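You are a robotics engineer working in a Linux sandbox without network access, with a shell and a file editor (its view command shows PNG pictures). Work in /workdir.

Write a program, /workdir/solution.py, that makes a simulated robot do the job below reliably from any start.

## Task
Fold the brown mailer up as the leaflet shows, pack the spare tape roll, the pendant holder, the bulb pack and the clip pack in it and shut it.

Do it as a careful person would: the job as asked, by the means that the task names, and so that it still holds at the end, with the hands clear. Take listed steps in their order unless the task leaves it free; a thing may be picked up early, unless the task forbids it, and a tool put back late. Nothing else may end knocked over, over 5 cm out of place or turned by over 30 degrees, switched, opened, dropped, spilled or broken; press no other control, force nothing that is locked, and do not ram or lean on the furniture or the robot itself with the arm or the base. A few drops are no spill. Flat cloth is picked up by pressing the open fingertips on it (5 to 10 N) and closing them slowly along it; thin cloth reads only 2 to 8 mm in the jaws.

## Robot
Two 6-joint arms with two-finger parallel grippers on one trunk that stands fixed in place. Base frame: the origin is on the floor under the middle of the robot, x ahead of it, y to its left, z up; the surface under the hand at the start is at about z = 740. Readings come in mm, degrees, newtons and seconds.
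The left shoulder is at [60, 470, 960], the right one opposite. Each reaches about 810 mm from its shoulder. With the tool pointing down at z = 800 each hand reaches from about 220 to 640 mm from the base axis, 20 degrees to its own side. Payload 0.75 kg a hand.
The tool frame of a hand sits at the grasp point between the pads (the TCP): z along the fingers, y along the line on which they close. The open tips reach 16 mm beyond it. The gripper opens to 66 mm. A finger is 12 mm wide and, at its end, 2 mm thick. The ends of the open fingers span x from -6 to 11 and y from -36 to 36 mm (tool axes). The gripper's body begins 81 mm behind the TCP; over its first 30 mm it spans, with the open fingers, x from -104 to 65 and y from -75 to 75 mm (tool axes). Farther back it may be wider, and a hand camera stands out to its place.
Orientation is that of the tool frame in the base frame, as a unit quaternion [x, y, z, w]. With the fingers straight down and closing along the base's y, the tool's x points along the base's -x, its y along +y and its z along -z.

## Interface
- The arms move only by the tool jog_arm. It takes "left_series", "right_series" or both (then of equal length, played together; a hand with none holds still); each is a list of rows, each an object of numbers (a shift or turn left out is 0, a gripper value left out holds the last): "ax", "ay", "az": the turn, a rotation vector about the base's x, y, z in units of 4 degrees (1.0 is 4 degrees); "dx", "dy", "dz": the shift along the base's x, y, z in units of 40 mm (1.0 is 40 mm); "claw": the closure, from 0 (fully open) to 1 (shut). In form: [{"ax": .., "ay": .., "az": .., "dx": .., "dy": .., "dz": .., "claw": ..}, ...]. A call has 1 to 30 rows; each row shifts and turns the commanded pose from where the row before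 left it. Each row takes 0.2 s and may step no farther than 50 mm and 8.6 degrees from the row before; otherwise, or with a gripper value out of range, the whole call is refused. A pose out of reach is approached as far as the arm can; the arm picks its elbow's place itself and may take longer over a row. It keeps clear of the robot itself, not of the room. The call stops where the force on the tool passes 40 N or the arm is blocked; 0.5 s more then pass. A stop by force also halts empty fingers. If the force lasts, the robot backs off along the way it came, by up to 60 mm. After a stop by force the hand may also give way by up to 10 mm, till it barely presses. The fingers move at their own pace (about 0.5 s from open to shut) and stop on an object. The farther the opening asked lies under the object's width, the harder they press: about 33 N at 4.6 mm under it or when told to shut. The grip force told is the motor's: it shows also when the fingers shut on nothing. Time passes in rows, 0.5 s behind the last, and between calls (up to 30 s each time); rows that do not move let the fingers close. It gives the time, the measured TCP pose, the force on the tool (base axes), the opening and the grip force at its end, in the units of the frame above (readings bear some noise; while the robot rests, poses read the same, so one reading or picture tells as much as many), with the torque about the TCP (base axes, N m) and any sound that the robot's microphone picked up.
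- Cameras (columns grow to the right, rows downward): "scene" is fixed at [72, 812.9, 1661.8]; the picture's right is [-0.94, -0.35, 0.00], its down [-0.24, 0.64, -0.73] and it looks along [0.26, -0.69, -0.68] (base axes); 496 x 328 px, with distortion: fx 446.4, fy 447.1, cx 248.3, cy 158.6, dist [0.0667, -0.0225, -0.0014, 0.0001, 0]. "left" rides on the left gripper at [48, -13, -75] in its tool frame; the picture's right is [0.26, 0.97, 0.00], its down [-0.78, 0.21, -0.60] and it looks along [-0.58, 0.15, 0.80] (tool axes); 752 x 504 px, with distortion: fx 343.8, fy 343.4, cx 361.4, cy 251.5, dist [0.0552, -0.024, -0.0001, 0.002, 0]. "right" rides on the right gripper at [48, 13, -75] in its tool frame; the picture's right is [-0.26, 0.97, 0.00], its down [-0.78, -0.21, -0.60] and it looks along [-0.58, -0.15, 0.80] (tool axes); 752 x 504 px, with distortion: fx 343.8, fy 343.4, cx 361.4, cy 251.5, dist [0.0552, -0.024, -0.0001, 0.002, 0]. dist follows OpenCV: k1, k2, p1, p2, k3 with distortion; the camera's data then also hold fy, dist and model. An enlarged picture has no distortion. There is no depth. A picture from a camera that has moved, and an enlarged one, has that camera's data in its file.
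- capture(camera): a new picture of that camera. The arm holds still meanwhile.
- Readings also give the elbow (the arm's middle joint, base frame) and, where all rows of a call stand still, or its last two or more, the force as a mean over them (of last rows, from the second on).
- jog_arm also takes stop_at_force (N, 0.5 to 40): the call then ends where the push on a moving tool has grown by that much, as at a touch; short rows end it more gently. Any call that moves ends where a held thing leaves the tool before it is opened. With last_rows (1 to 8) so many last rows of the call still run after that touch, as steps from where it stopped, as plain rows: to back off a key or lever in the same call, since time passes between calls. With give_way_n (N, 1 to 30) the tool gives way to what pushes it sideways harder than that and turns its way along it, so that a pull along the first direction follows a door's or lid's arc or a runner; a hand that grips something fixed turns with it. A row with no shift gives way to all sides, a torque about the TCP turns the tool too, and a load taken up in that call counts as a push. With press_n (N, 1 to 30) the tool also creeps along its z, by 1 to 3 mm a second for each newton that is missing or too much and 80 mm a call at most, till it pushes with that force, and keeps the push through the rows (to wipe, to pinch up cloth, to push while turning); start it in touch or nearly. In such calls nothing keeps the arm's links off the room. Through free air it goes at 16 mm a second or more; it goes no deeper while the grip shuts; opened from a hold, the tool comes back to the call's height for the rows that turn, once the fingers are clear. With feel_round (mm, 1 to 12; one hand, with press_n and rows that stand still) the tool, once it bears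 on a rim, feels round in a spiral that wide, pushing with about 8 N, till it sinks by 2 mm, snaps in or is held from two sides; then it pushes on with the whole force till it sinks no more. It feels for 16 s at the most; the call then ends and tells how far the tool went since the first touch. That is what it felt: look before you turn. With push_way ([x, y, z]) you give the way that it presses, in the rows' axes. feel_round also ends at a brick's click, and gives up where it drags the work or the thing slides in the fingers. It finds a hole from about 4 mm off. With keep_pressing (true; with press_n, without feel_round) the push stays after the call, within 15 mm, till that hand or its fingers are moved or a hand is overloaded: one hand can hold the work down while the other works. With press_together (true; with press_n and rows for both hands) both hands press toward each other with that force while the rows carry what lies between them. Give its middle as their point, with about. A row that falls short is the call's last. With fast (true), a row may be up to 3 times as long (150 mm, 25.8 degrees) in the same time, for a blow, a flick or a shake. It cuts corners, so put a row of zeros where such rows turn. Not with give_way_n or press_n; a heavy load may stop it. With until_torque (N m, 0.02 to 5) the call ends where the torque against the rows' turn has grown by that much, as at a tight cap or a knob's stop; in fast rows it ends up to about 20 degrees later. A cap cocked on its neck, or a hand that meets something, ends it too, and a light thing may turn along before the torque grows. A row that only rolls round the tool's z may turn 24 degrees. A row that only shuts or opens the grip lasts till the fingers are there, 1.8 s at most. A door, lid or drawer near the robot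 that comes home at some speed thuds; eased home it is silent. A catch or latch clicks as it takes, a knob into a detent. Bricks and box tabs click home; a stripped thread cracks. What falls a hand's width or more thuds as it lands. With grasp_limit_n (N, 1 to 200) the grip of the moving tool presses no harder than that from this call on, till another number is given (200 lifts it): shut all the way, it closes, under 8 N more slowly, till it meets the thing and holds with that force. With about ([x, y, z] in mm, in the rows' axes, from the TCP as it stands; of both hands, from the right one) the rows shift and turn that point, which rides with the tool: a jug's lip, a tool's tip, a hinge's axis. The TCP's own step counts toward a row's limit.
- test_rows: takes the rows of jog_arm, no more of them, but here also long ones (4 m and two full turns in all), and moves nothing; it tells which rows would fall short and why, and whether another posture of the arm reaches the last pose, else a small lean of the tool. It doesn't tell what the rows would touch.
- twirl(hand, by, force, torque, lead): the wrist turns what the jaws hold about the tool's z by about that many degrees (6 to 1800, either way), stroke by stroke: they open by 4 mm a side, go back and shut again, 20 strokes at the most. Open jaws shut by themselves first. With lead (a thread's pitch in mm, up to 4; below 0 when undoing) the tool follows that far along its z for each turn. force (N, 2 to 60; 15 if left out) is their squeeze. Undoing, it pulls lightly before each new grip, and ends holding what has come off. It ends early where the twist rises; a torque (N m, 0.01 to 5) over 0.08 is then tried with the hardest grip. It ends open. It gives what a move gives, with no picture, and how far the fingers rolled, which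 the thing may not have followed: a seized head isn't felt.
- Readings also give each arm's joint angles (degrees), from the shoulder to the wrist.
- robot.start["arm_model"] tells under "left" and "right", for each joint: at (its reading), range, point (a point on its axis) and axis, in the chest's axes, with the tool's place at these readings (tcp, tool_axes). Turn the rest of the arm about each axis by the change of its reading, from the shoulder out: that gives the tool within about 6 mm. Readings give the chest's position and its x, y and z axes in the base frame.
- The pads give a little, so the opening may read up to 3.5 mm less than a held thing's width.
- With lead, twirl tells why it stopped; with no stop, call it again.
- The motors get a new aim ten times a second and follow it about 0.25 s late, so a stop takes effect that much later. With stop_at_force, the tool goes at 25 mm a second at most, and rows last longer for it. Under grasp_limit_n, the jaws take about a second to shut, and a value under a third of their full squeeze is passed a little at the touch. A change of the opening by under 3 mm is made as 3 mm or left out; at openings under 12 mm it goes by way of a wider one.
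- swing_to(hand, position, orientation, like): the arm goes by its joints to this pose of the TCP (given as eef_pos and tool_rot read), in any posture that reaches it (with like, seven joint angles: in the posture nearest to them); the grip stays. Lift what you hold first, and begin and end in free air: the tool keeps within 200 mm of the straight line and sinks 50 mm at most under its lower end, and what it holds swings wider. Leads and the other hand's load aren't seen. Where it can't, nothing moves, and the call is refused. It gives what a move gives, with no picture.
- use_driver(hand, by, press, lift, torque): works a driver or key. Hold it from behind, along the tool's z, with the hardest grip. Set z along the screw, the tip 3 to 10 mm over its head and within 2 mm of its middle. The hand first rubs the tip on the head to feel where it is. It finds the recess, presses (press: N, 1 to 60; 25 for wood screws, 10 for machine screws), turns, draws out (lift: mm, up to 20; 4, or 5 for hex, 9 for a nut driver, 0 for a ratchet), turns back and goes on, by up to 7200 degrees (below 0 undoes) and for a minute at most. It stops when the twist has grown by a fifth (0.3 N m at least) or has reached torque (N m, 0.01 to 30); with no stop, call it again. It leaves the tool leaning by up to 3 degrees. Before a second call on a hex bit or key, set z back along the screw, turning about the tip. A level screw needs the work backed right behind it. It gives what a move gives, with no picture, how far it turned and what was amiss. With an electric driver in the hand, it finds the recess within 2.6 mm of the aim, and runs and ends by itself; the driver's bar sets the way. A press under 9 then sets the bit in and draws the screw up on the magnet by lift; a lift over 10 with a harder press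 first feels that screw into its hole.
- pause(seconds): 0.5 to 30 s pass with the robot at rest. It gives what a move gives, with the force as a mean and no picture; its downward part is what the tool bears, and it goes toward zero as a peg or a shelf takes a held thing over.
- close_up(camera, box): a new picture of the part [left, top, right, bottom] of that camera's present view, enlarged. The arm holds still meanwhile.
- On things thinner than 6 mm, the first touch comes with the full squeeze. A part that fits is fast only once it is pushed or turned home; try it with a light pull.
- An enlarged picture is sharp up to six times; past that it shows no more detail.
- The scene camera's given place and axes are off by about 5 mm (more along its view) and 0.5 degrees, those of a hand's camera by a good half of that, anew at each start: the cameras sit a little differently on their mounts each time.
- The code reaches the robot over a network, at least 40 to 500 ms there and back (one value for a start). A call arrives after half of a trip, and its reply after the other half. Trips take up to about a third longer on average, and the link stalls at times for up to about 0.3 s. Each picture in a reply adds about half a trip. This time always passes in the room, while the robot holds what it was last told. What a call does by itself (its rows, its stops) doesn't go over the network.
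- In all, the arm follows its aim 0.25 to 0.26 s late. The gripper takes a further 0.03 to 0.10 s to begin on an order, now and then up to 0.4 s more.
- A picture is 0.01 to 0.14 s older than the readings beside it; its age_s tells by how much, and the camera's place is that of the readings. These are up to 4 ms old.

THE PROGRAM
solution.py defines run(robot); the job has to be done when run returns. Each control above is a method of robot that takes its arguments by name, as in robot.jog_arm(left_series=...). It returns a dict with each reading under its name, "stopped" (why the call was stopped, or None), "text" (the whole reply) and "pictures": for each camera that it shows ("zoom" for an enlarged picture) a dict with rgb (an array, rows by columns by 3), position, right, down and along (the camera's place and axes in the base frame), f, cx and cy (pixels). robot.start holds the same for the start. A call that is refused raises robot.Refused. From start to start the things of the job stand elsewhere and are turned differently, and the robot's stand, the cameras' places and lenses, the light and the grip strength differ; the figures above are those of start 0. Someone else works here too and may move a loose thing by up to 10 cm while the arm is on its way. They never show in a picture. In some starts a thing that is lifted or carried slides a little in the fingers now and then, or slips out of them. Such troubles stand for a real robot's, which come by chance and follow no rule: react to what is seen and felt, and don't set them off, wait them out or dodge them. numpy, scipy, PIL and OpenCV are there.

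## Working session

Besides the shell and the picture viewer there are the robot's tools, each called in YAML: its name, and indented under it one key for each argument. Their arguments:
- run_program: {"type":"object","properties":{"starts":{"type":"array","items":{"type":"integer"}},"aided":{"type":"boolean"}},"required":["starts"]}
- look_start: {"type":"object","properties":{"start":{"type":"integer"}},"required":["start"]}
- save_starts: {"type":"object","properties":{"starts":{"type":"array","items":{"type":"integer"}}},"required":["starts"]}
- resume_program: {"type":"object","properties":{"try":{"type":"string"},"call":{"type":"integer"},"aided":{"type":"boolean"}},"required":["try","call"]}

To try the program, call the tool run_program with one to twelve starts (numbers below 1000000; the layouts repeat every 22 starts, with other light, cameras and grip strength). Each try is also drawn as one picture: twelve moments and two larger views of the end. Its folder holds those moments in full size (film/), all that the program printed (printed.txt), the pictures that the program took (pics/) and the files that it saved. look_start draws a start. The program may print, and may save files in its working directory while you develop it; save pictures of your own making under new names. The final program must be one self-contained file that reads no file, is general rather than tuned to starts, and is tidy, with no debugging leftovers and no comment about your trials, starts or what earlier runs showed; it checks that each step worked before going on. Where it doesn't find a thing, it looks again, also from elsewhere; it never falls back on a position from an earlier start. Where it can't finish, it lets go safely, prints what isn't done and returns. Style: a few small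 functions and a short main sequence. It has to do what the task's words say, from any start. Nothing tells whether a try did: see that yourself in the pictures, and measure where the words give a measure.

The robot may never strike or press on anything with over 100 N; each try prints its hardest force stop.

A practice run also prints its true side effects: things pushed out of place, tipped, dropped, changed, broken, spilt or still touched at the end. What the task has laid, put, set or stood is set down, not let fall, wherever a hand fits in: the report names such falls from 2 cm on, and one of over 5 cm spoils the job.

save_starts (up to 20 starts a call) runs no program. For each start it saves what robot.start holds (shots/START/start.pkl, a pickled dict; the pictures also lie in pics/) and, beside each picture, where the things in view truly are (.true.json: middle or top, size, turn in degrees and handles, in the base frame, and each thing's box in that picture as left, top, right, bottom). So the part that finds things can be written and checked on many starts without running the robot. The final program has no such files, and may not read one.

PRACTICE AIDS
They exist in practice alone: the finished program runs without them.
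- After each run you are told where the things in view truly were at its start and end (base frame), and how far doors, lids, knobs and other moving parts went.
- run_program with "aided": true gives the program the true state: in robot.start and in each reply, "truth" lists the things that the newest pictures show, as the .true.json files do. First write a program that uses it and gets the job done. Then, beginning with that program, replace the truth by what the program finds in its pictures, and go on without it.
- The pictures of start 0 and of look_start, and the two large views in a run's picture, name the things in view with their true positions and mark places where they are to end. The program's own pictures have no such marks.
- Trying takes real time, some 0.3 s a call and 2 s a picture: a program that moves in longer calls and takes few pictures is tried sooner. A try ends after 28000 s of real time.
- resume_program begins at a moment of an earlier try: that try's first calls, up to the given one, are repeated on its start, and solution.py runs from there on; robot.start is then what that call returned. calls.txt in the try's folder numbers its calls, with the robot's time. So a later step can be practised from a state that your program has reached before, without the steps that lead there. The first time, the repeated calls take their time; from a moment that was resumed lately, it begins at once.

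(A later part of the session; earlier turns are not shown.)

```bash
cd /workdir; wc -l dev/*.py | tail -50
```

```text
    11 dev/exp24.py
     5 dev/exp25.py
    17 dev/exp26.py
    13 dev/exp27.py
    19 dev/exp28.py
    17 dev/exp29.py
    18 dev/exp3.py
    10 dev/exp30.py
     7 dev/exp31.py
     3 dev/exp32.py
    10 dev/exp33.py
    16 dev/exp34.py
     3 dev/exp35.py
    20 dev/exp4.py
    24 dev/exp5.py
    34 dev/exp6.py
    33 dev/exp7.py
     8 dev/exp8.py
    41 dev/exp9.py
    30 dev/ext.py
    87 dev/fake.py
    26 dev/fric.py
    14 dev/geo0.py
    77 dev/items.py
    12 dev/lg.py
    93 dev/lid.py
     7 dev/m.py
    36 dev/mailer.py
   273 dev/main.py
    25 dev/model.py
    12 dev/mont.py
     5 dev/off.py
    18 dev/q1.py
    11 dev/q2.py
    10 dev/q3.py
    21 dev/rect.py
    30 dev/scan.py
   346 dev/steps.py
    28 dev/stiff.py
    39 dev/stiff2.py
    17 dev/ti.py
    11 dev/ti2.py
    13 dev/ti3.py
    21 dev/tipfit.py
    16 dev/top.py
   172 dev/track.py
    15 dev/tt.py
    25 dev/views.py
    16 dev/vt.py
  6118 total
```

```bash
cd /workdir; cat dev/steps.py
```

```text
def moment(length, angle):
    """About how hard a crease of that length resists at that angle, N mm."""
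    return 0.017 * length * min(angle, 0.425 * angle + 7.5)


def finger(p, R, opening, way):
    """The hand's pose that puts at p the fingertip that lies towards way."""
    return p - R[:, 1] * np.sign(R[:, 1] @ way) * opening / 2, R


def touching(p, R):
    """The pose in which the lowest corner of the fingertips is at p's height."""
    return p + Z * (5.4 * abs(R[2, 0]) + 1.5 * abs(R[2, 1])), R


def lift(rig, *arms, to=130):
    """Takes the hands straight up."""
    poses = {arm: arm.pose(arm.goal) for arm in arms}
    rig.move({arm: [(p + Z, R, 0 * Z), (np.r_[p[:2], TABLE + to], R)] for arm, (p, R) in poses.items()})


def park(rig, *arms):
    for arm in arms:
        rig.swing(arm, np.array([330, 430. * arm.side, 1000]), aim(0, 0))


def let_go(rig, arm):
    arm.pusher = np.zeros(3)
    if arm.pressing():
        return lift(rig, arm, to=arm.pose()[0][2] - TABLE + 15)
    arm.halt()
    rig.resume(arm, arm.cmd[:6])
    if arm.opening > 1:
        rig.grip([arm], min(arm.opening + 14, 66))


def back_off(rig, arm):
    p, R = arm.pose(arm.goal)
    if p[2] < TABLE + 200:
        rig.move({arm: [(p - 25 * R[:, 2] + 4 * Z, R), (p - 70 * R[:, 2] + 25 * Z, R)]})


def watch(rig, arm, further=0):
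    """A picture of the work place from this hand's side."""
    rig.grip([arm], 66, 200)
    rig.swing(arm, np.array([320, (170. + 25 * further) * arm.side, 990 + 25 * further]), aim(-72 * arm.side, 18))
    return prepare(rig.picture(arm.name))


def press(rig, poses, force, sideways=0):
    """Sets fingertips down from just above, {arm: (p, R)}, and presses with them."""
    rig.move({arm: [(p + 7 * Z, R)] for arm, (p, R) in poses.items()})
    rig.settle(*poses, tol=0.7)
    rig.move({arm: [(p - Z, R), (p - Z, R), (p - 2 * Z, R, sideways - force * Z)] for arm, (p, R) in poses.items()}, speed=40, relax=False)


def drag(rig, box, goal):
    """Slides the mailer to a pose with a fingertip on either side."""
    u = {arm: np.clip(305 - box.at(0, 120 * arm.side, 0)[0], -20, 50) for arm in rig.arms}
    spot = lambda m, arm, z=1: touching(m.at(u[arm], 120 * arm.side, z),
                                        aim(np.clip(m.pose[2], -12, 12) - 90 * arm.side, 27, -90 * arm.side))
    rig.grip(rig.arms, 0)
    for arm in rig.arms:
        rig.swing(arm, *spot(box, arm, 90))
    press(rig, {arm: spot(box, arm, 3) for arm in rig.arms}, 9)
    way = [Mailer(box.pose + (goal - box.pose) * t) for t in np.linspace(0, 1, 7)[1:]]
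    rig.move({arm: [spot(m, arm) for m in way] for arm in rig.arms}, speed=50, relax=False)
    box.pose = np.array(goal, float)
    for _ in range(6):
        lag = {arm: (spot(box, arm)[0] - arm.pose()[0]) * [1, 1, 0] for arm in rig.arms}
        if max(map(np.linalg.norm, lag.values())) < 3:
            break
        rig.move({arm: [(arm.pose(arm.goal)[0] + lag[arm].clip(-12, 12), spot(box, arm)[1])] for arm in rig.arms},
                 speed=20, relax=False)
    rig.move({arm: [spot(box, arm)] for arm in rig.arms})
    lift(rig, *rig.arms, to=90)


def pin(rig, box, arm, u, v, az, tilt, roll, force=14, opening=56):
    """Holds the base down with both fingertips."""
    p, R = touching(*box.hand(arm, u, v, 3, az, tilt, roll))
    rig.grip([arm], opening)
    rig.swing(arm, p + box.way(-25, 50 * arm.side, 110), R)
    rig.move({arm: [(p + box.way(-10, 0, 70), R)]})
    press(rig, {arm: (p, R)}, force)


def unpin(rig, box, arm, up=70):
    p, R = arm.pose(arm.goal)
    rig.move({arm: [(p + Z, R, 0 * Z), (p + box.way(-up / 7, 0, up), R), (p + box.way(-20, 170 * arm.side, up + 30), R)]})


def pinch_up(rig, box, arm, u, v, az, turn=36):
    """Lifts a side flap: one fingertip holds the card down, the other bears on the cut edge, and the hand turns."""
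    way = rot(Z, box.pose[2]) @ Y * arm.side
    leaning = lambda angle: rot(np.cross(way, Z), angle) @ box.hand(arm, 0, 0, 0, az, 0)[1]
    p, R = finger(box.at(u, (v + 5.5 - 66) * arm.side, 3), leaning(-2.5), 66, -way)
    holder = -Y * np.sign(R[:, 1] @ way)
    rig.grip([arm], 66)
    rig.swing(arm, p + 100 * Z, R)
    arm.pusher = holder * 25
    press(rig, {arm: (p, R)}, 12)
    rig.grip([arm], 52, 7)
    (p, R), arm.pusher = arm.pose(), holder * 30
    pivot = np.r_[(p + R @ holder * arm.opening / 2)[:2], TABLE + 1]
    pose = lambda angle: finger(pivot, leaning(angle), 60, -way)
    rig.move({arm: [pose(a) for a in np.r_[np.linspace(-2.5, -1, 6), np.linspace(0, turn, 8)]]}, relax=False)
    p, R = pose(turn)
    arm.pusher, arm.width = np.zeros(3), 66
    rig.move({arm: [(p + 6 * Z, R, 0 * Z), (p - 12 * R[:, 2] + 20 * Z, leaning(turn * .8)), (p + 80 * Z, leaning(0))]},
             grasp_limit_n=200)


def scoop_wall(rig, box, arm, wall, r=37):
    """Slides a finger in under a lifted ear, raises the wall with it and grips the ear."""
    s, w = arm.side, 1 if wall == 'back' else -1

    def pose(v, angle, h, opening=30, pull=0):
        R = box.hand(arm, 0, 0, 0, -90, 56 - angle / 10, w * angle - 90)[1]
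        inward = box.frames(**{wall: angle})[wall][0][:, 2]
        force = inward * moment(190, angle) / r + rot(Z, box.pose[2]) @ Y * s * pull
        return *finger(box.on(wall, w * (56.5 + r), v * s, h, **{wall: angle}), R, opening, -inward), force, opening

    rig.grip([arm], 30)
    p, R, *_ = pose(151, 0, 2)
    rig.swing(arm, p + 70 * Z, R, flip=(w > 0) == (s > 0))
    for height in (3, 0):
        rig.move({arm: [(p + height * Z, R)]})
        rig.settle(arm, tol=.7)
    rig.move({arm: [pose(138, 0, 2), pose(124, 0, 6), pose(100, 0, 3), pose(80, 3, 1)] + [pose(80, a, 0) for a in np.linspace(8, 65, 7)]},
             speed=40, relax=False)
    rig.move({arm: [pose(84, 65, -1.5, 13), pose(100, 65, -1.5, 13, 1), pose(100, 65, -1.5, 0)]}, relax=False)
    if arm.opening < 1:
        raise Failed(f'the ear of the {wall} wall is not in the grip')
    return pose(100, 65, 0)[1]


def turn_wall(rig, box, arm, other, wall, R, top=146, r=37):
    """Turns a wall far past upright by its gripped ear, so that it springs back to stand."""
    s, w = arm.side, 1 if wall == 'back' else -1
    ear = wall[0] + 'ear' + 'RL'[s > 0]
    back = box.frames(**{wall: 65})[wall][0].T @ -R[:, 2]
    first = np.degrees(np.arctan2(back[2], abs(back[1])))
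    hold = box.frames(**{wall: 65, ear: first})[ear][0].T @ R

    def pose(angle, load=1):
        bent = np.interp(angle, [65, 100, 146], [first, -4, -32])
        turn, shift = box.frames(**{wall: angle, ear: bent})[ear]
        return turn @ [w * (56.5 + r), 98 * s, 0] + shift, turn @ hold, -Z * np.interp(angle, [100, 140], [2, 5 * load])

    rig.move({arm: [pose(72)]}, relax=False)
    unpin(rig, box, other, 20)
    pin(rig, box, other, 0, 178, -90, 30, 0)
    rig.move({arm: [pose(a) for a in np.linspace(80, top, 10)]}, speed=60, relax=False)
    rig.move({arm: [pose(a, .3) for a in np.linspace(top - 6, 82, 8)]}, speed=60, relax=False)
    p, R, _ = pose(82)
    rig.move({arm: [(p, R, 0 * Z, 40), (p, R), (p - 60 * R[:, 2], R), (p - 60 * R[:, 2] + 50 * Z, R)]})
    box.angles[wall], box.angles[ear] = 75, -8


def crease_wall(rig, box, arm, other, wall):
    """Presses a raised wall over till it nearly lies on the base, so that it springs back to upright."""
    w, first = 1 if wall == 'back' else -1, box.angles[wall]

    def pose(angle, load=1, gap=4):
        turn, shift = box.frames(**{wall: angle})[wall]
        R = box.hand(arm, 0, 0, 0, *((-130, np.interp(angle, [105, 160], [52, 18]), 30) if w > 0 else (0, 12, 180)))[1]
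        force = np.interp(angle, [first, 140, 150, 162], [0, 5, 8, 16]) * load
        box.angles[wall] = angle  # dev
        return turn @ [w * (56.5 + 45), 60 * arm.side, -gap] + shift, R, turn[:, 2] * force

    rig.grip([arm], 0)
    p, R, _ = pose(first, 0, 22)
    away = box.at(100 * w, 175 * arm.side, 70), R
    rig.swing(arm, away[0] + 50 * Z, R)
    rig.move({arm: [away, (p, R)]})
    for a in np.r_[np.linspace(first, 145, 7), 150, 156, 162, 166]:
        rig.move({arm: [pose(a)]}, speed=60, relax=False)
    rig.call('pause', seconds=15)
    for a in np.linspace(160, 95, 7):
        rig.move({arm: [pose(a, .3)]}, speed=60, relax=False)
    rig.move({arm: [pose(90, 0, 30), away]})
    box.angles.update({wall: 94, wall[0] + 'earL': -45, wall[0] + 'earR': -45})
    unpin(rig, box, other, 30)


def fold_ear(rig, box, arm, wall, top=145):
    """Pushes an ear round till it nearly meets its wall, so that it springs back to square."""
    s, w = arm.side, 1 if wall == 'back' else -1
    ear = wall[0] + 'ear' + 'RL'[s > 0]

    def pose(angle, reach=40, load=1, gap=6):
        turn, shift = box.frames(**{wall: min(box.angles[wall], 90), ear: angle})[ear]
        shift = shift + Z * np.interp(angle, [5, 60], [-3, 3])
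        az = np.interp(angle, [40, 145], [-90, -70]) if w > 0 else np.interp(angle, [0, 50], [-102, -84])
        lean = -12 if w > 0 else np.interp(angle, [60, 140], [0, 12])
        R = rot(box.way(0, 1), lean) @ box.hand(arm, 0, 0, 0, az, 47, -90)[1]
        box.angles[ear] = angle  # dev
        return turn @ [w * 73, (90 + reach) * s, -gap] + shift, R, turn[:, 2] * moment(53, max(angle, 0)) / 40 * load

    rig.grip([arm], 0)
    p, R, _ = pose(0, 32, gap=55)
    rig.swing(arm, p + box.way(0, 45 * s, 50), R)
    rig.move({arm: [(p, R), pose(0, 32, gap=35)]})
    for a in np.linspace(0, top, 12):
        rig.move({arm: [pose(a)]}, speed=70, relax=False)
        if a > 20:
            arm.follows(18, 'the ear is caught')
    rig.move({arm: [pose(a, load=k) for a, k in ((125, .6), (100, .3), (75, 0), (50, 0))] + [pose(35, 75, 0)]})
    box.angles[ear] = 77
    lift(rig, arm, to=60)


def stand_wall(rig, box, arm, wall):
    """Sets a wall upright by pressing its folded ear down on the base."""
    w = 1 if wall == 'back' else -1
    pose = lambda u, v, z: box.hand(arm, w * u, v, z, -66 if w > 0 else -84, 52, -90)
    rig.grip([arm], 0)
    rig.swing(arm, *pose(30, 130, 95))
    rig.move({arm: [pose(30, 80, 72)]})
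    rig.move({arm: [pose(30, 80, 57), (*pose(22, 80, 47), -4 * Z), pose(22, 80, 47), pose(22, 80, 47)]}, speed=20, relax=False)
    rig.move({arm: [(*pose(22, 80, 70), 0 * Z), pose(22, 130, 95)]})


ROLLING = (62, 75, 90, 105, 120, 135, 148, 160), (45, 36, 28, 20, 14, 9, 4, 0)   # how the hand leans as a side rolls


def side_pose(box, arm, outer, total, reach, gap, tilt, opening, lower=False):
    """The pose in which the inner (or lower) fingertip is on the back of the inner wall, the side being bent so."""
    n, out = 'RL'[arm.side > 0], rot(Z, box.pose[2]) @ Y * arm.side
    bent = {'outer' + n: outer, 'top' + n: total / 2, 'inner' + n: total / 2}
    turn, shift = box.frames(**bent)['inner' + n]
    R = rot(out * arm.side, -np.interp(tilt, [20, 52], [24, 0])) @ box.hand(arm, 0, 0, 0, -90, tilt, -90)[1]
    p = turn @ [-4, (158.4 + reach) * arm.side, -gap] + shift
    if opening is None:
        turned, hinge = box.frames(**bent)['outer' + n][0][:, 2], box.at(0, 93.4 * arm.side, 1.5)
        opening = min((2.6 + turned @ (p - hinge)) / np.cos(np.radians(outer + tilt - 90)), 66)
    box.angles.update(bent)  # dev
    return *finger(p, R, opening, out if lower else -out), turn[:, 2] * np.interp(outer + total, [20, 120, 200, 240], [0, 1.2, 1.8, 0]), opening


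def scoop_side(rig, box, arm, low=0):
    """Slides a finger in under the lifted inner wall and bends the side up, so that it stays off the table."""
    pose = lambda outer, total, reach=38, gap=1.5: side_pose(box, arm, outer, total, reach, gap, 56 - outer / 3, 36, True)
    rig.grip([arm], 36)
    p, R, *_ = pose(0, 0, 66, low - .5)
    rig.swing(arm, p + 70 * Z, R)
    for height in (3, 0):
        rig.move({arm: [(p + height * Z, R)]})
        rig.settle(arm, tol=.7)
    rig.move({arm: [pose(0, 0, 52, low - .5), pose(0, 0, 40, -2.5), pose(4, 12)] + [pose(a, 12 + a * .6) for a in np.linspace(12, 65, 6)]}, speed=50, relax=False)
    rig.move({arm: [pose(45, 35), pose(25, 25), pose(15, 20, 50, 8), pose(15, 20, 85, 8)]})
    lift(rig, arm, to=110)
    box.angles.update({panel + 'RL'[arm.side > 0]: angle for panel, angle in (('outer', 28), ('top', 8), ('inner', 14))})


def raise_side(rig, box, arm):
    """Stands the outer wall up by pushing on the inner one."""
    pose = lambda outer, total, tilt, opening, gap=1.5, reach=35: side_pose(box, arm, outer, total, reach, gap, tilt, opening)
    rig.grip([arm], 10)
    p, R, *_ = pose(20, 18, 52, 10, 20, 85)
    rig.swing(arm, p + 60 * Z, R)
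    rig.move({arm: [(p, R)]})
    rig.move({arm: [pose(20, 18, 52, 10, 20, 72), pose(20, 18, 52, 10, 16), pose(32, 28, 52, 10, 4), pose(50, 40, 50, 30),
                    pose(70, 52, 48, 50), pose(86, 62, 45, 56)]}, speed=60, relax=False)
    return 62


def catch_side(rig, box, arm):
    """Takes a side that has sprung half open between the fingers and stands its outer wall up."""
    outer, top, inner = (box.angles[panel + 'RL'[arm.side > 0]] for panel in ('outer', 'top', 'inner'))
    first, last = np.array([outer, top + inner, 52]), np.array([90, min(top + inner + 20, 130), 0])
    last[2] = np.interp(last[1], *ROLLING)
    poses = [side_pose(box, arm, outer, total, 35, 1.5, tilt, None) for outer, total, tilt in np.linspace(first, last, 6)]
    p, R, _, opening = poses[0]
    rig.grip([arm], min(opening + 16, 66), 200)
    rig.swing(arm, p - 75 * R[:, 2], R)
    rig.move({arm: [(p - 3 * R[:, 2], R)]})
    rig.move({arm: poses}, speed=40, relax=False)
    return last[1]


def roll_side(rig, box, arm, rolled):
    """Rolls the inner wall on over the ears while the other finger keeps the outer wall upright."""
    pose = lambda total, reach=35: side_pose(box, arm, 90, total, reach, 1.5, np.interp(total, *ROLLING), None)
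    arm.follows(14, 'the side is caught')
    rig.move({arm: [pose(total) for total in range(75, 136, 15) if total > rolled]}, speed=40, relax=False)
    arm.follows(14, 'the side is caught')
    p, R, *_ = pose(160, 43)
    rig.move({arm: [pose(148, 38), (p, R, -3 * Z, 26), (p, R), (p, R)]}, speed=40, relax=False)


def latch_side(rig, box, arm):
    """Squeezes the double wall and strokes it downwards till both tabs have clicked into their slots."""
    pose = lambda reach: side_pose(box, arm, 90, 180, reach, 1.5, 0, 9)[:2]
    heard = rig.clicks
    for squeeze in (14, 17, 20, 20):
        rig.move({arm: [(*pose(33), 0 * Z, 20)]}, speed=40)
        rig.grip([arm], 0, squeeze)
        rig.call('pause', seconds=2)
        rig.move({arm: [(*pose(35), -16 * Z), (*pose(48), -16 * Z)]}, speed=4, relax=False)
        rig.move({arm: [(*pose(48), 0 * Z)] * 2}, relax=False)
        rig.grip([arm], 20)
        if rig.clicks > heard + 1:
            break
    rig.grip([arm], 30, 200)
    lift(rig, arm, to=100)
    box.angles.update({panel + 'RL'[arm.side > 0]: 89 for panel in ('outer', 'top', 'inner', 'bear', 'fear')})
    if rig.clicks == heard:
        raise Failed('the tabs did not click')


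def press_side(rig, box, arm):
    """Presses the top of a double wall down."""
    rig.grip([arm], 0)
    p, R = touching(box.at(-4, 87.5 * arm.side, 62), side_pose(box, arm, 90, 180, 0, 0, 0, 9)[1])
    rig.swing(arm, p + 60 * Z, R)
    press(rig, {arm: (p, R)}, 20, box.way(0, -arm.side))
    rig.call('pause', seconds=3)
    lift(rig, arm, to=100)
    box.angles.update({panel + 'RL'[arm.side > 0]: 90 for panel in ('outer', 'top', 'inner')})


def hold_side(rig, box, arm, lean=24, goal=None):
    """Grips a finished side wall and, given a goal, slides the mailer there."""
    pose = lambda: (box.at(-4, 89.9 * arm.side, 36), rot(rot(Z, box.pose[2]) @ Y, -lean) @ box.hand(arm, 0, 0, 0, -90, 0, -90)[1])
    p, R = pose()
    rig.grip([arm], 30, 200)
    rig.swing(arm, p - 95 * R[:, 2], R)
    rig.move({arm: [(p - 45 * R[:, 2], R)]})
    rig.settle(arm)
    rig.move({arm: [(p, R)]})
    rig.grip([arm], 0, 20)
    if goal is not None:
        box.pose = goal * 1.0
        rig.move({arm: [pose()]}, speed=50, turn=20)
        rig.settle(arm)


def leave_side(rig, arm):
    rig.grip([arm], 30, 200)
    p, R = arm.pose(arm.goal)
    rig.move({arm: [(p - 85 * R[:, 2], R)]})
    park(rig, arm)
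```

```bash
cd /workdir; cat dev/main.py; cat dev/scan.py; cat dev/exp33.py
```

```text
# where the mailer is to lie for each part of the job (x, y, turn), and how far off it may be
FLAT_PLACE = np.array([344, 12, 1]), [11, 14, 4]
FRONT_PLACE = np.array([386, 0, -1]), [11, 18, 5]
SIDE_PLACE = np.array([388, 0, 0]), [18, 22, 7]
TRAY_PLACE = np.array([379, -2, 2]), [8, 12, 3.5]


def retreat(rig):
    """Lets go of everything and takes both hands clear; one that holds the mailer for the other goes last."""
    for arm in sorted(rig.arms, key=lambda arm: arm not in rig.working):
        for step in (let_go, back_off, park):
            with suppress(Failed):
                step(rig, arm)


def observe(rig, box, *arms, **ranges):
    """Updates the model from the hands' cameras; if they show too little of it, the fixed camera helps."""
    arms = arms or rig.arms
    for look in range(3):
        if look:
            find_pose(box, [prepare(rig.picture('scene'))])
        pics = [watch(rig, arm, look) for arm in arms]
        park(rig, *arms)
        if track(box, pics, **ranges) > 100 * len(pics):
            return
    raise Failed('the mailer cannot be made out')


def until(rig, box, what, done, step, tries=3, **ranges):
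    """Does a step, and again if need be, till the pictures show its result."""
    for _ in range(tries):
        if done():
            return
        try:
            step()
        except Failed as why:
            print(f'{what}: {why}')
            retreat(rig)
        observe(rig, box, **ranges)
    if not done():
        raise Failed(what)


def handle(rig, places, name, step):
    """Does something with an item; after a mishap the item is looked for anew."""
    for _ in range(4):
        try:
            return step()
        except Failed as why:
            print(why)
            retreat(rig)
            locate(rig, places, [name])
    raise Failed(f'moving the {name}')


def find_mailer(rig):
    """Finds the flat blank and calibrates both arms on it."""
    park(rig, *rig.arms)
    for _ in range(4):
        box = find_blank(rig.picture('scene'))
        for arm in rig.arms:
            box = box or find_blank(watch(rig, arm))
        if box and all(calibrate(rig, arm, box) for arm in rig.arms):
            shift = np.mean([arm.true.err[6:8] for arm in rig.arms], 0)
            box.pose[:2] -= shift
            for arm in rig.arms:
                arm.true = Chain(arm.model, arm.chest, arm.true.err - np.r_[np.zeros(6), shift, np.zeros(5)])
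            check = box.moved(0)
            observe(rig, check)
            if np.linalg.norm(check.pose - box.pose) < 4:
                return box
    raise Failed('finding the flat mailer')


def clear_table(rig):
    """Moves the items out of the way; gives their places."""
    places = {}
    locate(rig, places, SLOTS)
    for s in (1, -1):
        names = sorted((name for name in places if places[name][1] * s > 0), key=lambda name: places[name][0])
        for k, name in sorted(enumerate(names), key=lambda entry: -abs(places[entry[1]][1])):
            handle(rig, places, name, lambda: put_aside(rig, places, name, 370 + 115 * k))
    park(rig, *rig.arms)
    return places


def centre(rig, box, goal, within):
    """Slides the mailer to where the arms reach it well."""
    def slide():
        if side_done(box, rig.left):
            hold_side(rig, box, rig.left, 38, goal)
            leave_side(rig, rig.left)
        else:
            drag(rig, box, goal)

    until(rig, box, 'sliding the mailer into place', lambda: (np.abs(box.pose - goal) < within).all(), slide, tries=8)


def lift_flap(rig, box, arm, flap):
    """Leaves the edge of an ear or an inner wall standing off the table, so that a finger can get under it."""
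    u, v, az, height = {'bear': (80, 142.3, 0, 11), 'fear': (-80, 142.3, 0, 11), 'inner': (-8, 215.4, 180, 5.5)}[flap]
    flap += 'RL'[arm.side > 0]
    until(rig, box, 'lifting a flap', lambda: box.on(flap, u, v * arm.side, 0)[2] > TABLE + height,
          lambda: pinch_up(rig, box, arm, u, v, az), tries=4, **{flap: (0, 36)})


def fold_wall(rig, box, wall, place):
    """Folds the back or the front wall up."""
    arm, other = rig.arms
    ranges = {wall: (0, 111), wall[0] + 'earL': (-60, 45), wall[0] + 'earR': (-60, 15)}

    def turn():
        centre(rig, box, *place)
        lift_flap(rig, box, arm, wall[0] + 'ear')
        pin(rig, box, other, *((-5, 20, -85, 35, 0) if wall == 'back' else (0, 35, 0, 10, 180)))
        turn_wall(rig, box, arm, other, wall, scoop_wall(rig, box, arm, wall))
        observe(rig, box, arm, **ranges)
        if box.angles[wall] < 50:
            raise Failed('it has not risen')

    def fold():
        if box.angles[wall] < 50:
            turn()
        else:
            pin(rig, box, other, 0, 178, -90, 30, 0)
        crease_wall(rig, box, arm, other, wall)

    until(rig, box, f'folding the {wall} wall', lambda: box.angles[wall] > 84, fold, tries=4, **ranges)


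def fold_ears(rig, box, arm, other):
    """Folds in the two ears of one side."""
    ears = {wall: wall[0] + 'ear' + 'RL'[arm.side > 0] for wall in ('back', 'front')}
    left = lambda: [wall for wall, ear in ears.items() if box.angles[ear] < 66]

    def fold():
        centre(rig, box, *SIDE_PLACE)
        pin(rig, box, other, -5, 25, 0, 12, 180)
        for wall in left():
            fold_ear(rig, box, arm, wall, 156 if wall == 'back' else 152)
        park(rig, arm)
        unpin(rig, box, other)

    until(rig, box, f'folding the {arm.name} ears', lambda: not left(), fold,
          back=(66, 105), front=(66, 105), **dict.fromkeys(ears.values(), (-60, 105)))


def square_walls(rig, box, arm, other):
    """Sets upright whichever of the two walls leans outwards."""
    leaning = lambda: [wall for wall in ('back', 'front') if box.angles[wall] < 88]

    def square():
        pin(rig, box, other, -5, 25, 0, 12, 180)
        for wall in leaning():
            stand_wall(rig, box, arm, wall)
        park(rig, arm)
        unpin(rig, box, other)

    with suppress(Failed):
        until(rig, box, 'squaring the walls', lambda: not leaning(), square, tries=2, back=(66, 105), front=(66, 105))


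def side_done(box, arm):
    outer, top, inner = (box.angles[panel + 'RL'[arm.side > 0]] for panel in ('outer', 'top', 'inner'))
    return outer > 82 and outer + top + inner > 250


def fold_side(rig, box, arm, other):
    """Raises a side wall, rolls its inner wall over the ears and latches it."""
    outer, top, inner = (panel + 'RL'[arm.side > 0] for panel in ('outer', 'top', 'inner'))
    ranges = {'back': (66, 99), 'front': (66, 99), outer: (0, 96), top: (0, 96), inner: (0, 99)}
    first = not side_done(box, other)

    def fold():
        flat, rolled = box.angles[outer] < 12, box.angles[outer] + box.angles[top] + box.angles[inner] > 90
        if flat:
            centre(rig, box, *SIDE_PLACE)
            lift_flap(rig, box, arm, 'inner')
        elif first and not rolled:
            square_walls(rig, box, other, arm)
        if first:
            pin(rig, box, other, -1, 25, -62, 29, -140, 14, 0)
        else:
            hold_side(rig, box, other)
        if flat:
            scoop_side(rig, box, arm)
            observe(rig, box, arm, **ranges)
            if box.angles[outer] < 12:
                raise Failed('it has not risen')
            if first and min(box.angles['back'], box.angles['front']) < 82:
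                raise Failed('a wall leans outwards')
        roll_side(rig, box, arm, (catch_side if rolled else raise_side)(rig, box, arm))
        latch_side(rig, box, arm)
        if first:
            unpin(rig, box, other)
        else:
            leave_side(rig, other)
        park(rig, other)

    until(rig, box, f'folding the {arm.name} side', lambda: side_done(box, arm), fold, tries=5, **ranges)
    press_side(rig, box, arm)
    observe(rig, box)


def fold_tray(rig, box):
    left, right = rig.arms
    observe(rig, box)
    centre(rig, box, *FLAT_PLACE)
    for arm in rig.arms:
        lift_flap(rig, box, arm, 'inner')
    fold_wall(rig, box, 'back', FLAT_PLACE)
    fold_wall(rig, box, 'front', FRONT_PLACE)
    fold_ears(rig, box, left, right)
    fold_ears(rig, box, right, left)
    square_walls(rig, box, left, right)
    fold_side(rig, box, left, right)
    fold_side(rig, box, right, left)


def pack(rig, box, places):
    centre(rig, box, *TRAY_PLACE)

    def step(name):
        if places[name][0] < 355 or abs(places[name][1]) < 400:
            put_aside(rig, places, name, 370)
        pack_item(rig, box, places, name)

    for name in [name for name in SLOTS if name in places]:
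        handle(rig, places, name, lambda: step(name))
        park(rig, *rig.arms)
        observe(rig, box)


def shut(rig, box):
    """Folds the tuck flap and the wings, and shuts the lid."""
    left, right = rig.arms

    def crease(arm, other, flap, least, fold):
        def step():
            centre(rig, box, *TRAY_PLACE)
            hold_side(rig, box, other, 38)
            fold(rig, box, arm)
            leave_side(rig, other)

        until(rig, box, 'folding a flap of the lid', lambda: box.angles[flap] > least, step, lid=(-15, 45), **{flap: (0, 120)})

    def close():
        centre(rig, box, *TRAY_PLACE)
        pin_side(rig, box, left)
        shut_lid(rig, box, right)
        park(rig, right)
        unpin(rig, box, left, 20)

    crease(right, left, 'tuck', 45, fold_tuck)
    crease(right, left, 'wingR', 90, fold_wing)
    crease(left, right, 'wingL', 90, fold_wing)
    until(rig, box, 'shutting the lid', lambda: box.angles['lid'] > 89.5, close, tries=4, lid=(-15, 93), tuck=(30, 120))


def run(robot):
    rig = Rig(robot)
    try:
        box = find_mailer(rig)
        places = clear_table(rig)
        fold_tray(rig, box)
        pack(rig, box, places)
        shut(rig, box)
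        print('The mailer is folded, packed and shut.')
    except Failed as why:
        print(f'Not done: {why}.')
        retreat(rig)
"""reach/platform margins of each step over mailer poses"""
import sys; src=open('/workdir/dev/fake.py').read().split('rb=Rb()')[0]; names=sys.argv[1:]; exec(src)
M=[99]
def check(rig,qs):
    for a,q in qs.items():
        P=pts(a,q); M[0]=min(M[0],np.maximum(P[:,0]-188,P[:,2]-843).min())
        lim=np.minimum(q[:6]-a.true.range[:,0],a.true.range[:,1]-q[:6]); k=lim.argmin()
        if lim[k]<J[0]: J[:]=lim[k],k
        W[0]=max(W[0],np.linalg.norm(a.nominal.fk(q[:6])[2][4]-a.nominal.points[1]))
rig=Rig(Rb()); L,R=rig.arms; g=type('g',(),G); rig.robot.rows=0
side={k+s:89 for k in('outer','top','inner','bear','fear') for s in'LR'}; up=dict(back=90,front=90)
def wall(b,w): g.pin(rig,b,R,*((-5,20,-85,35,0) if w=='back' else (0,35,0,10,180))); g.turn_wall(rig,b,L,R,w,g.scoop_wall(rig,b,L,w)); g.crease_wall(rig,b,L,R,w)
def pk(b,n): g.pack_item(rig,b,{n:np.array(IT[n])},n)
S={'drag':((350,-50,0),{},lambda b:[g.drag(rig,G['Mailer'](b.pose+d),np.array([344,12,1.])) for d in([-25,-80,-32],[-25,80,22],[30,-80,22],[30,80,-32],[-25,80,-32],[-25,-80,22])]),'pinchI':((344,12,1),{},lambda b:[_pinch(rig,b,a,-8,215.4,180,36) for a in(L,R)]),'pinchB':((344,12,1),{},lambda b:_pinch(rig,b,L,80,142.3,0,36)),'back':((344,12,1),{},lambda b:wall(b,'back')),
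'pinchF':((386,0,-1),{},lambda b:_pinch(rig,b,L,-80,142.3,0,36)),'front':((386,0,-1),{},lambda b:wall(b,'front')),
'ears':((388,0,0),up,lambda b:[(g.pin(rig,b,o,-5,25,0,12,180),g.fold_ear(rig,b,a,'back',156),g.fold_ear(rig,b,a,'front',152),g.unpin(rig,b,o)) for a,o in((L,R),(R,L))]),
'stand':((388,0,0),up,lambda b:[_stand(rig,b,a,w) for w in('back','front') for a in(L,R)]),'catch':((388,0,0),dict(up,outerL=50,outerR=57,topL=58,innerL=33,topR=30,innerR=80),lambda b:[g.catch_side(rig,b,a) for a in(L,R)]),
'side':((388,0,0),up,lambda b:[(g.pin(rig,b,R,-1,25,-62,29,-140,14,0),g.scoop_side(rig,b,a),g.roll_side(rig,b,a,g.raise_side(rig,b,a)),g.latch_side(rig,b,a),g.press_side(rig,b,a),g.hold_side(rig,b,a)) for a in(L,R)]),
'hold':((379,-2,2),{**up,**side},lambda b:[g.hold_side(rig,b,a,38) for a in(L,R)]),
'pack':((379,-2,2),{**up,**side},lambda b:[pk(b,n) for n in IT]),'tuck':((379,-2,2),{**up,**side},lambda b:g.fold_tuck(rig,b,R)),
'wing':((379,-2,2),{**up,**side},lambda b:[g.fold_wing(rig,b,a) for a in(L,R)]),'shut':((379,-2,2),{**up,**side,'tuck':59},lambda b:(g.pin_side(rig,b,L),g.shut_lid(rig,b,R)))}
IT.update({'tape roll':[370,480,0.],'pendant holder':[485,480,0.],'bulb pack':[370,-480,0.],'clip pack':[485,-480,0.]})
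D=[(0,0,0),(-8,-12,-4),(-8,12,4),(8,-12,-4),(8,12,4),(8,-12,4),(8,12,-4),(-8,-12,4),(-8,12,-4)]; print(' '*7,*[f'{str(d):16}' for d in D])
for n in names or S:
    x,A,f=S[n]; out=[]
    for d in D:
        M[0]=99; J=[99,0]; W=[0]; g.park(rig,L,R); b=G['Mailer'](np.add(x,d),A)
        try: f(b); out.append(f'p{M[0]:.0f} j{J[1]}:{J[0]:.0f} w{W[0]:.0f}')
        except G['Failed'] as e: out.append('X'+str(e)[4]+str(e)[-15:].replace('.',''))
    print(f'{n:7}',*[f'{o:16}' for o in out])
_FAULT={}
def _once(key):
    if key in _FAULT: return False
    _FAULT[key]=1; print('FAULT',key); return True
_START=int(re.search(r'start(\d+)',os.getcwd())[1]) if re.search(r'start(\d+)',os.getcwd()) else 18
_latch=latch_side
def latch_side(rig,box,arm):
    if _START in ((12,) if arm.side>0 else (18,)) and _once('latch'):
        box.angles.update({k+'RL'[arm.side>0]:a for k,a in (('outer',50),('top',58),('inner',33))}); raise Failed('injected')
    _latch(rig,box,arm)
```

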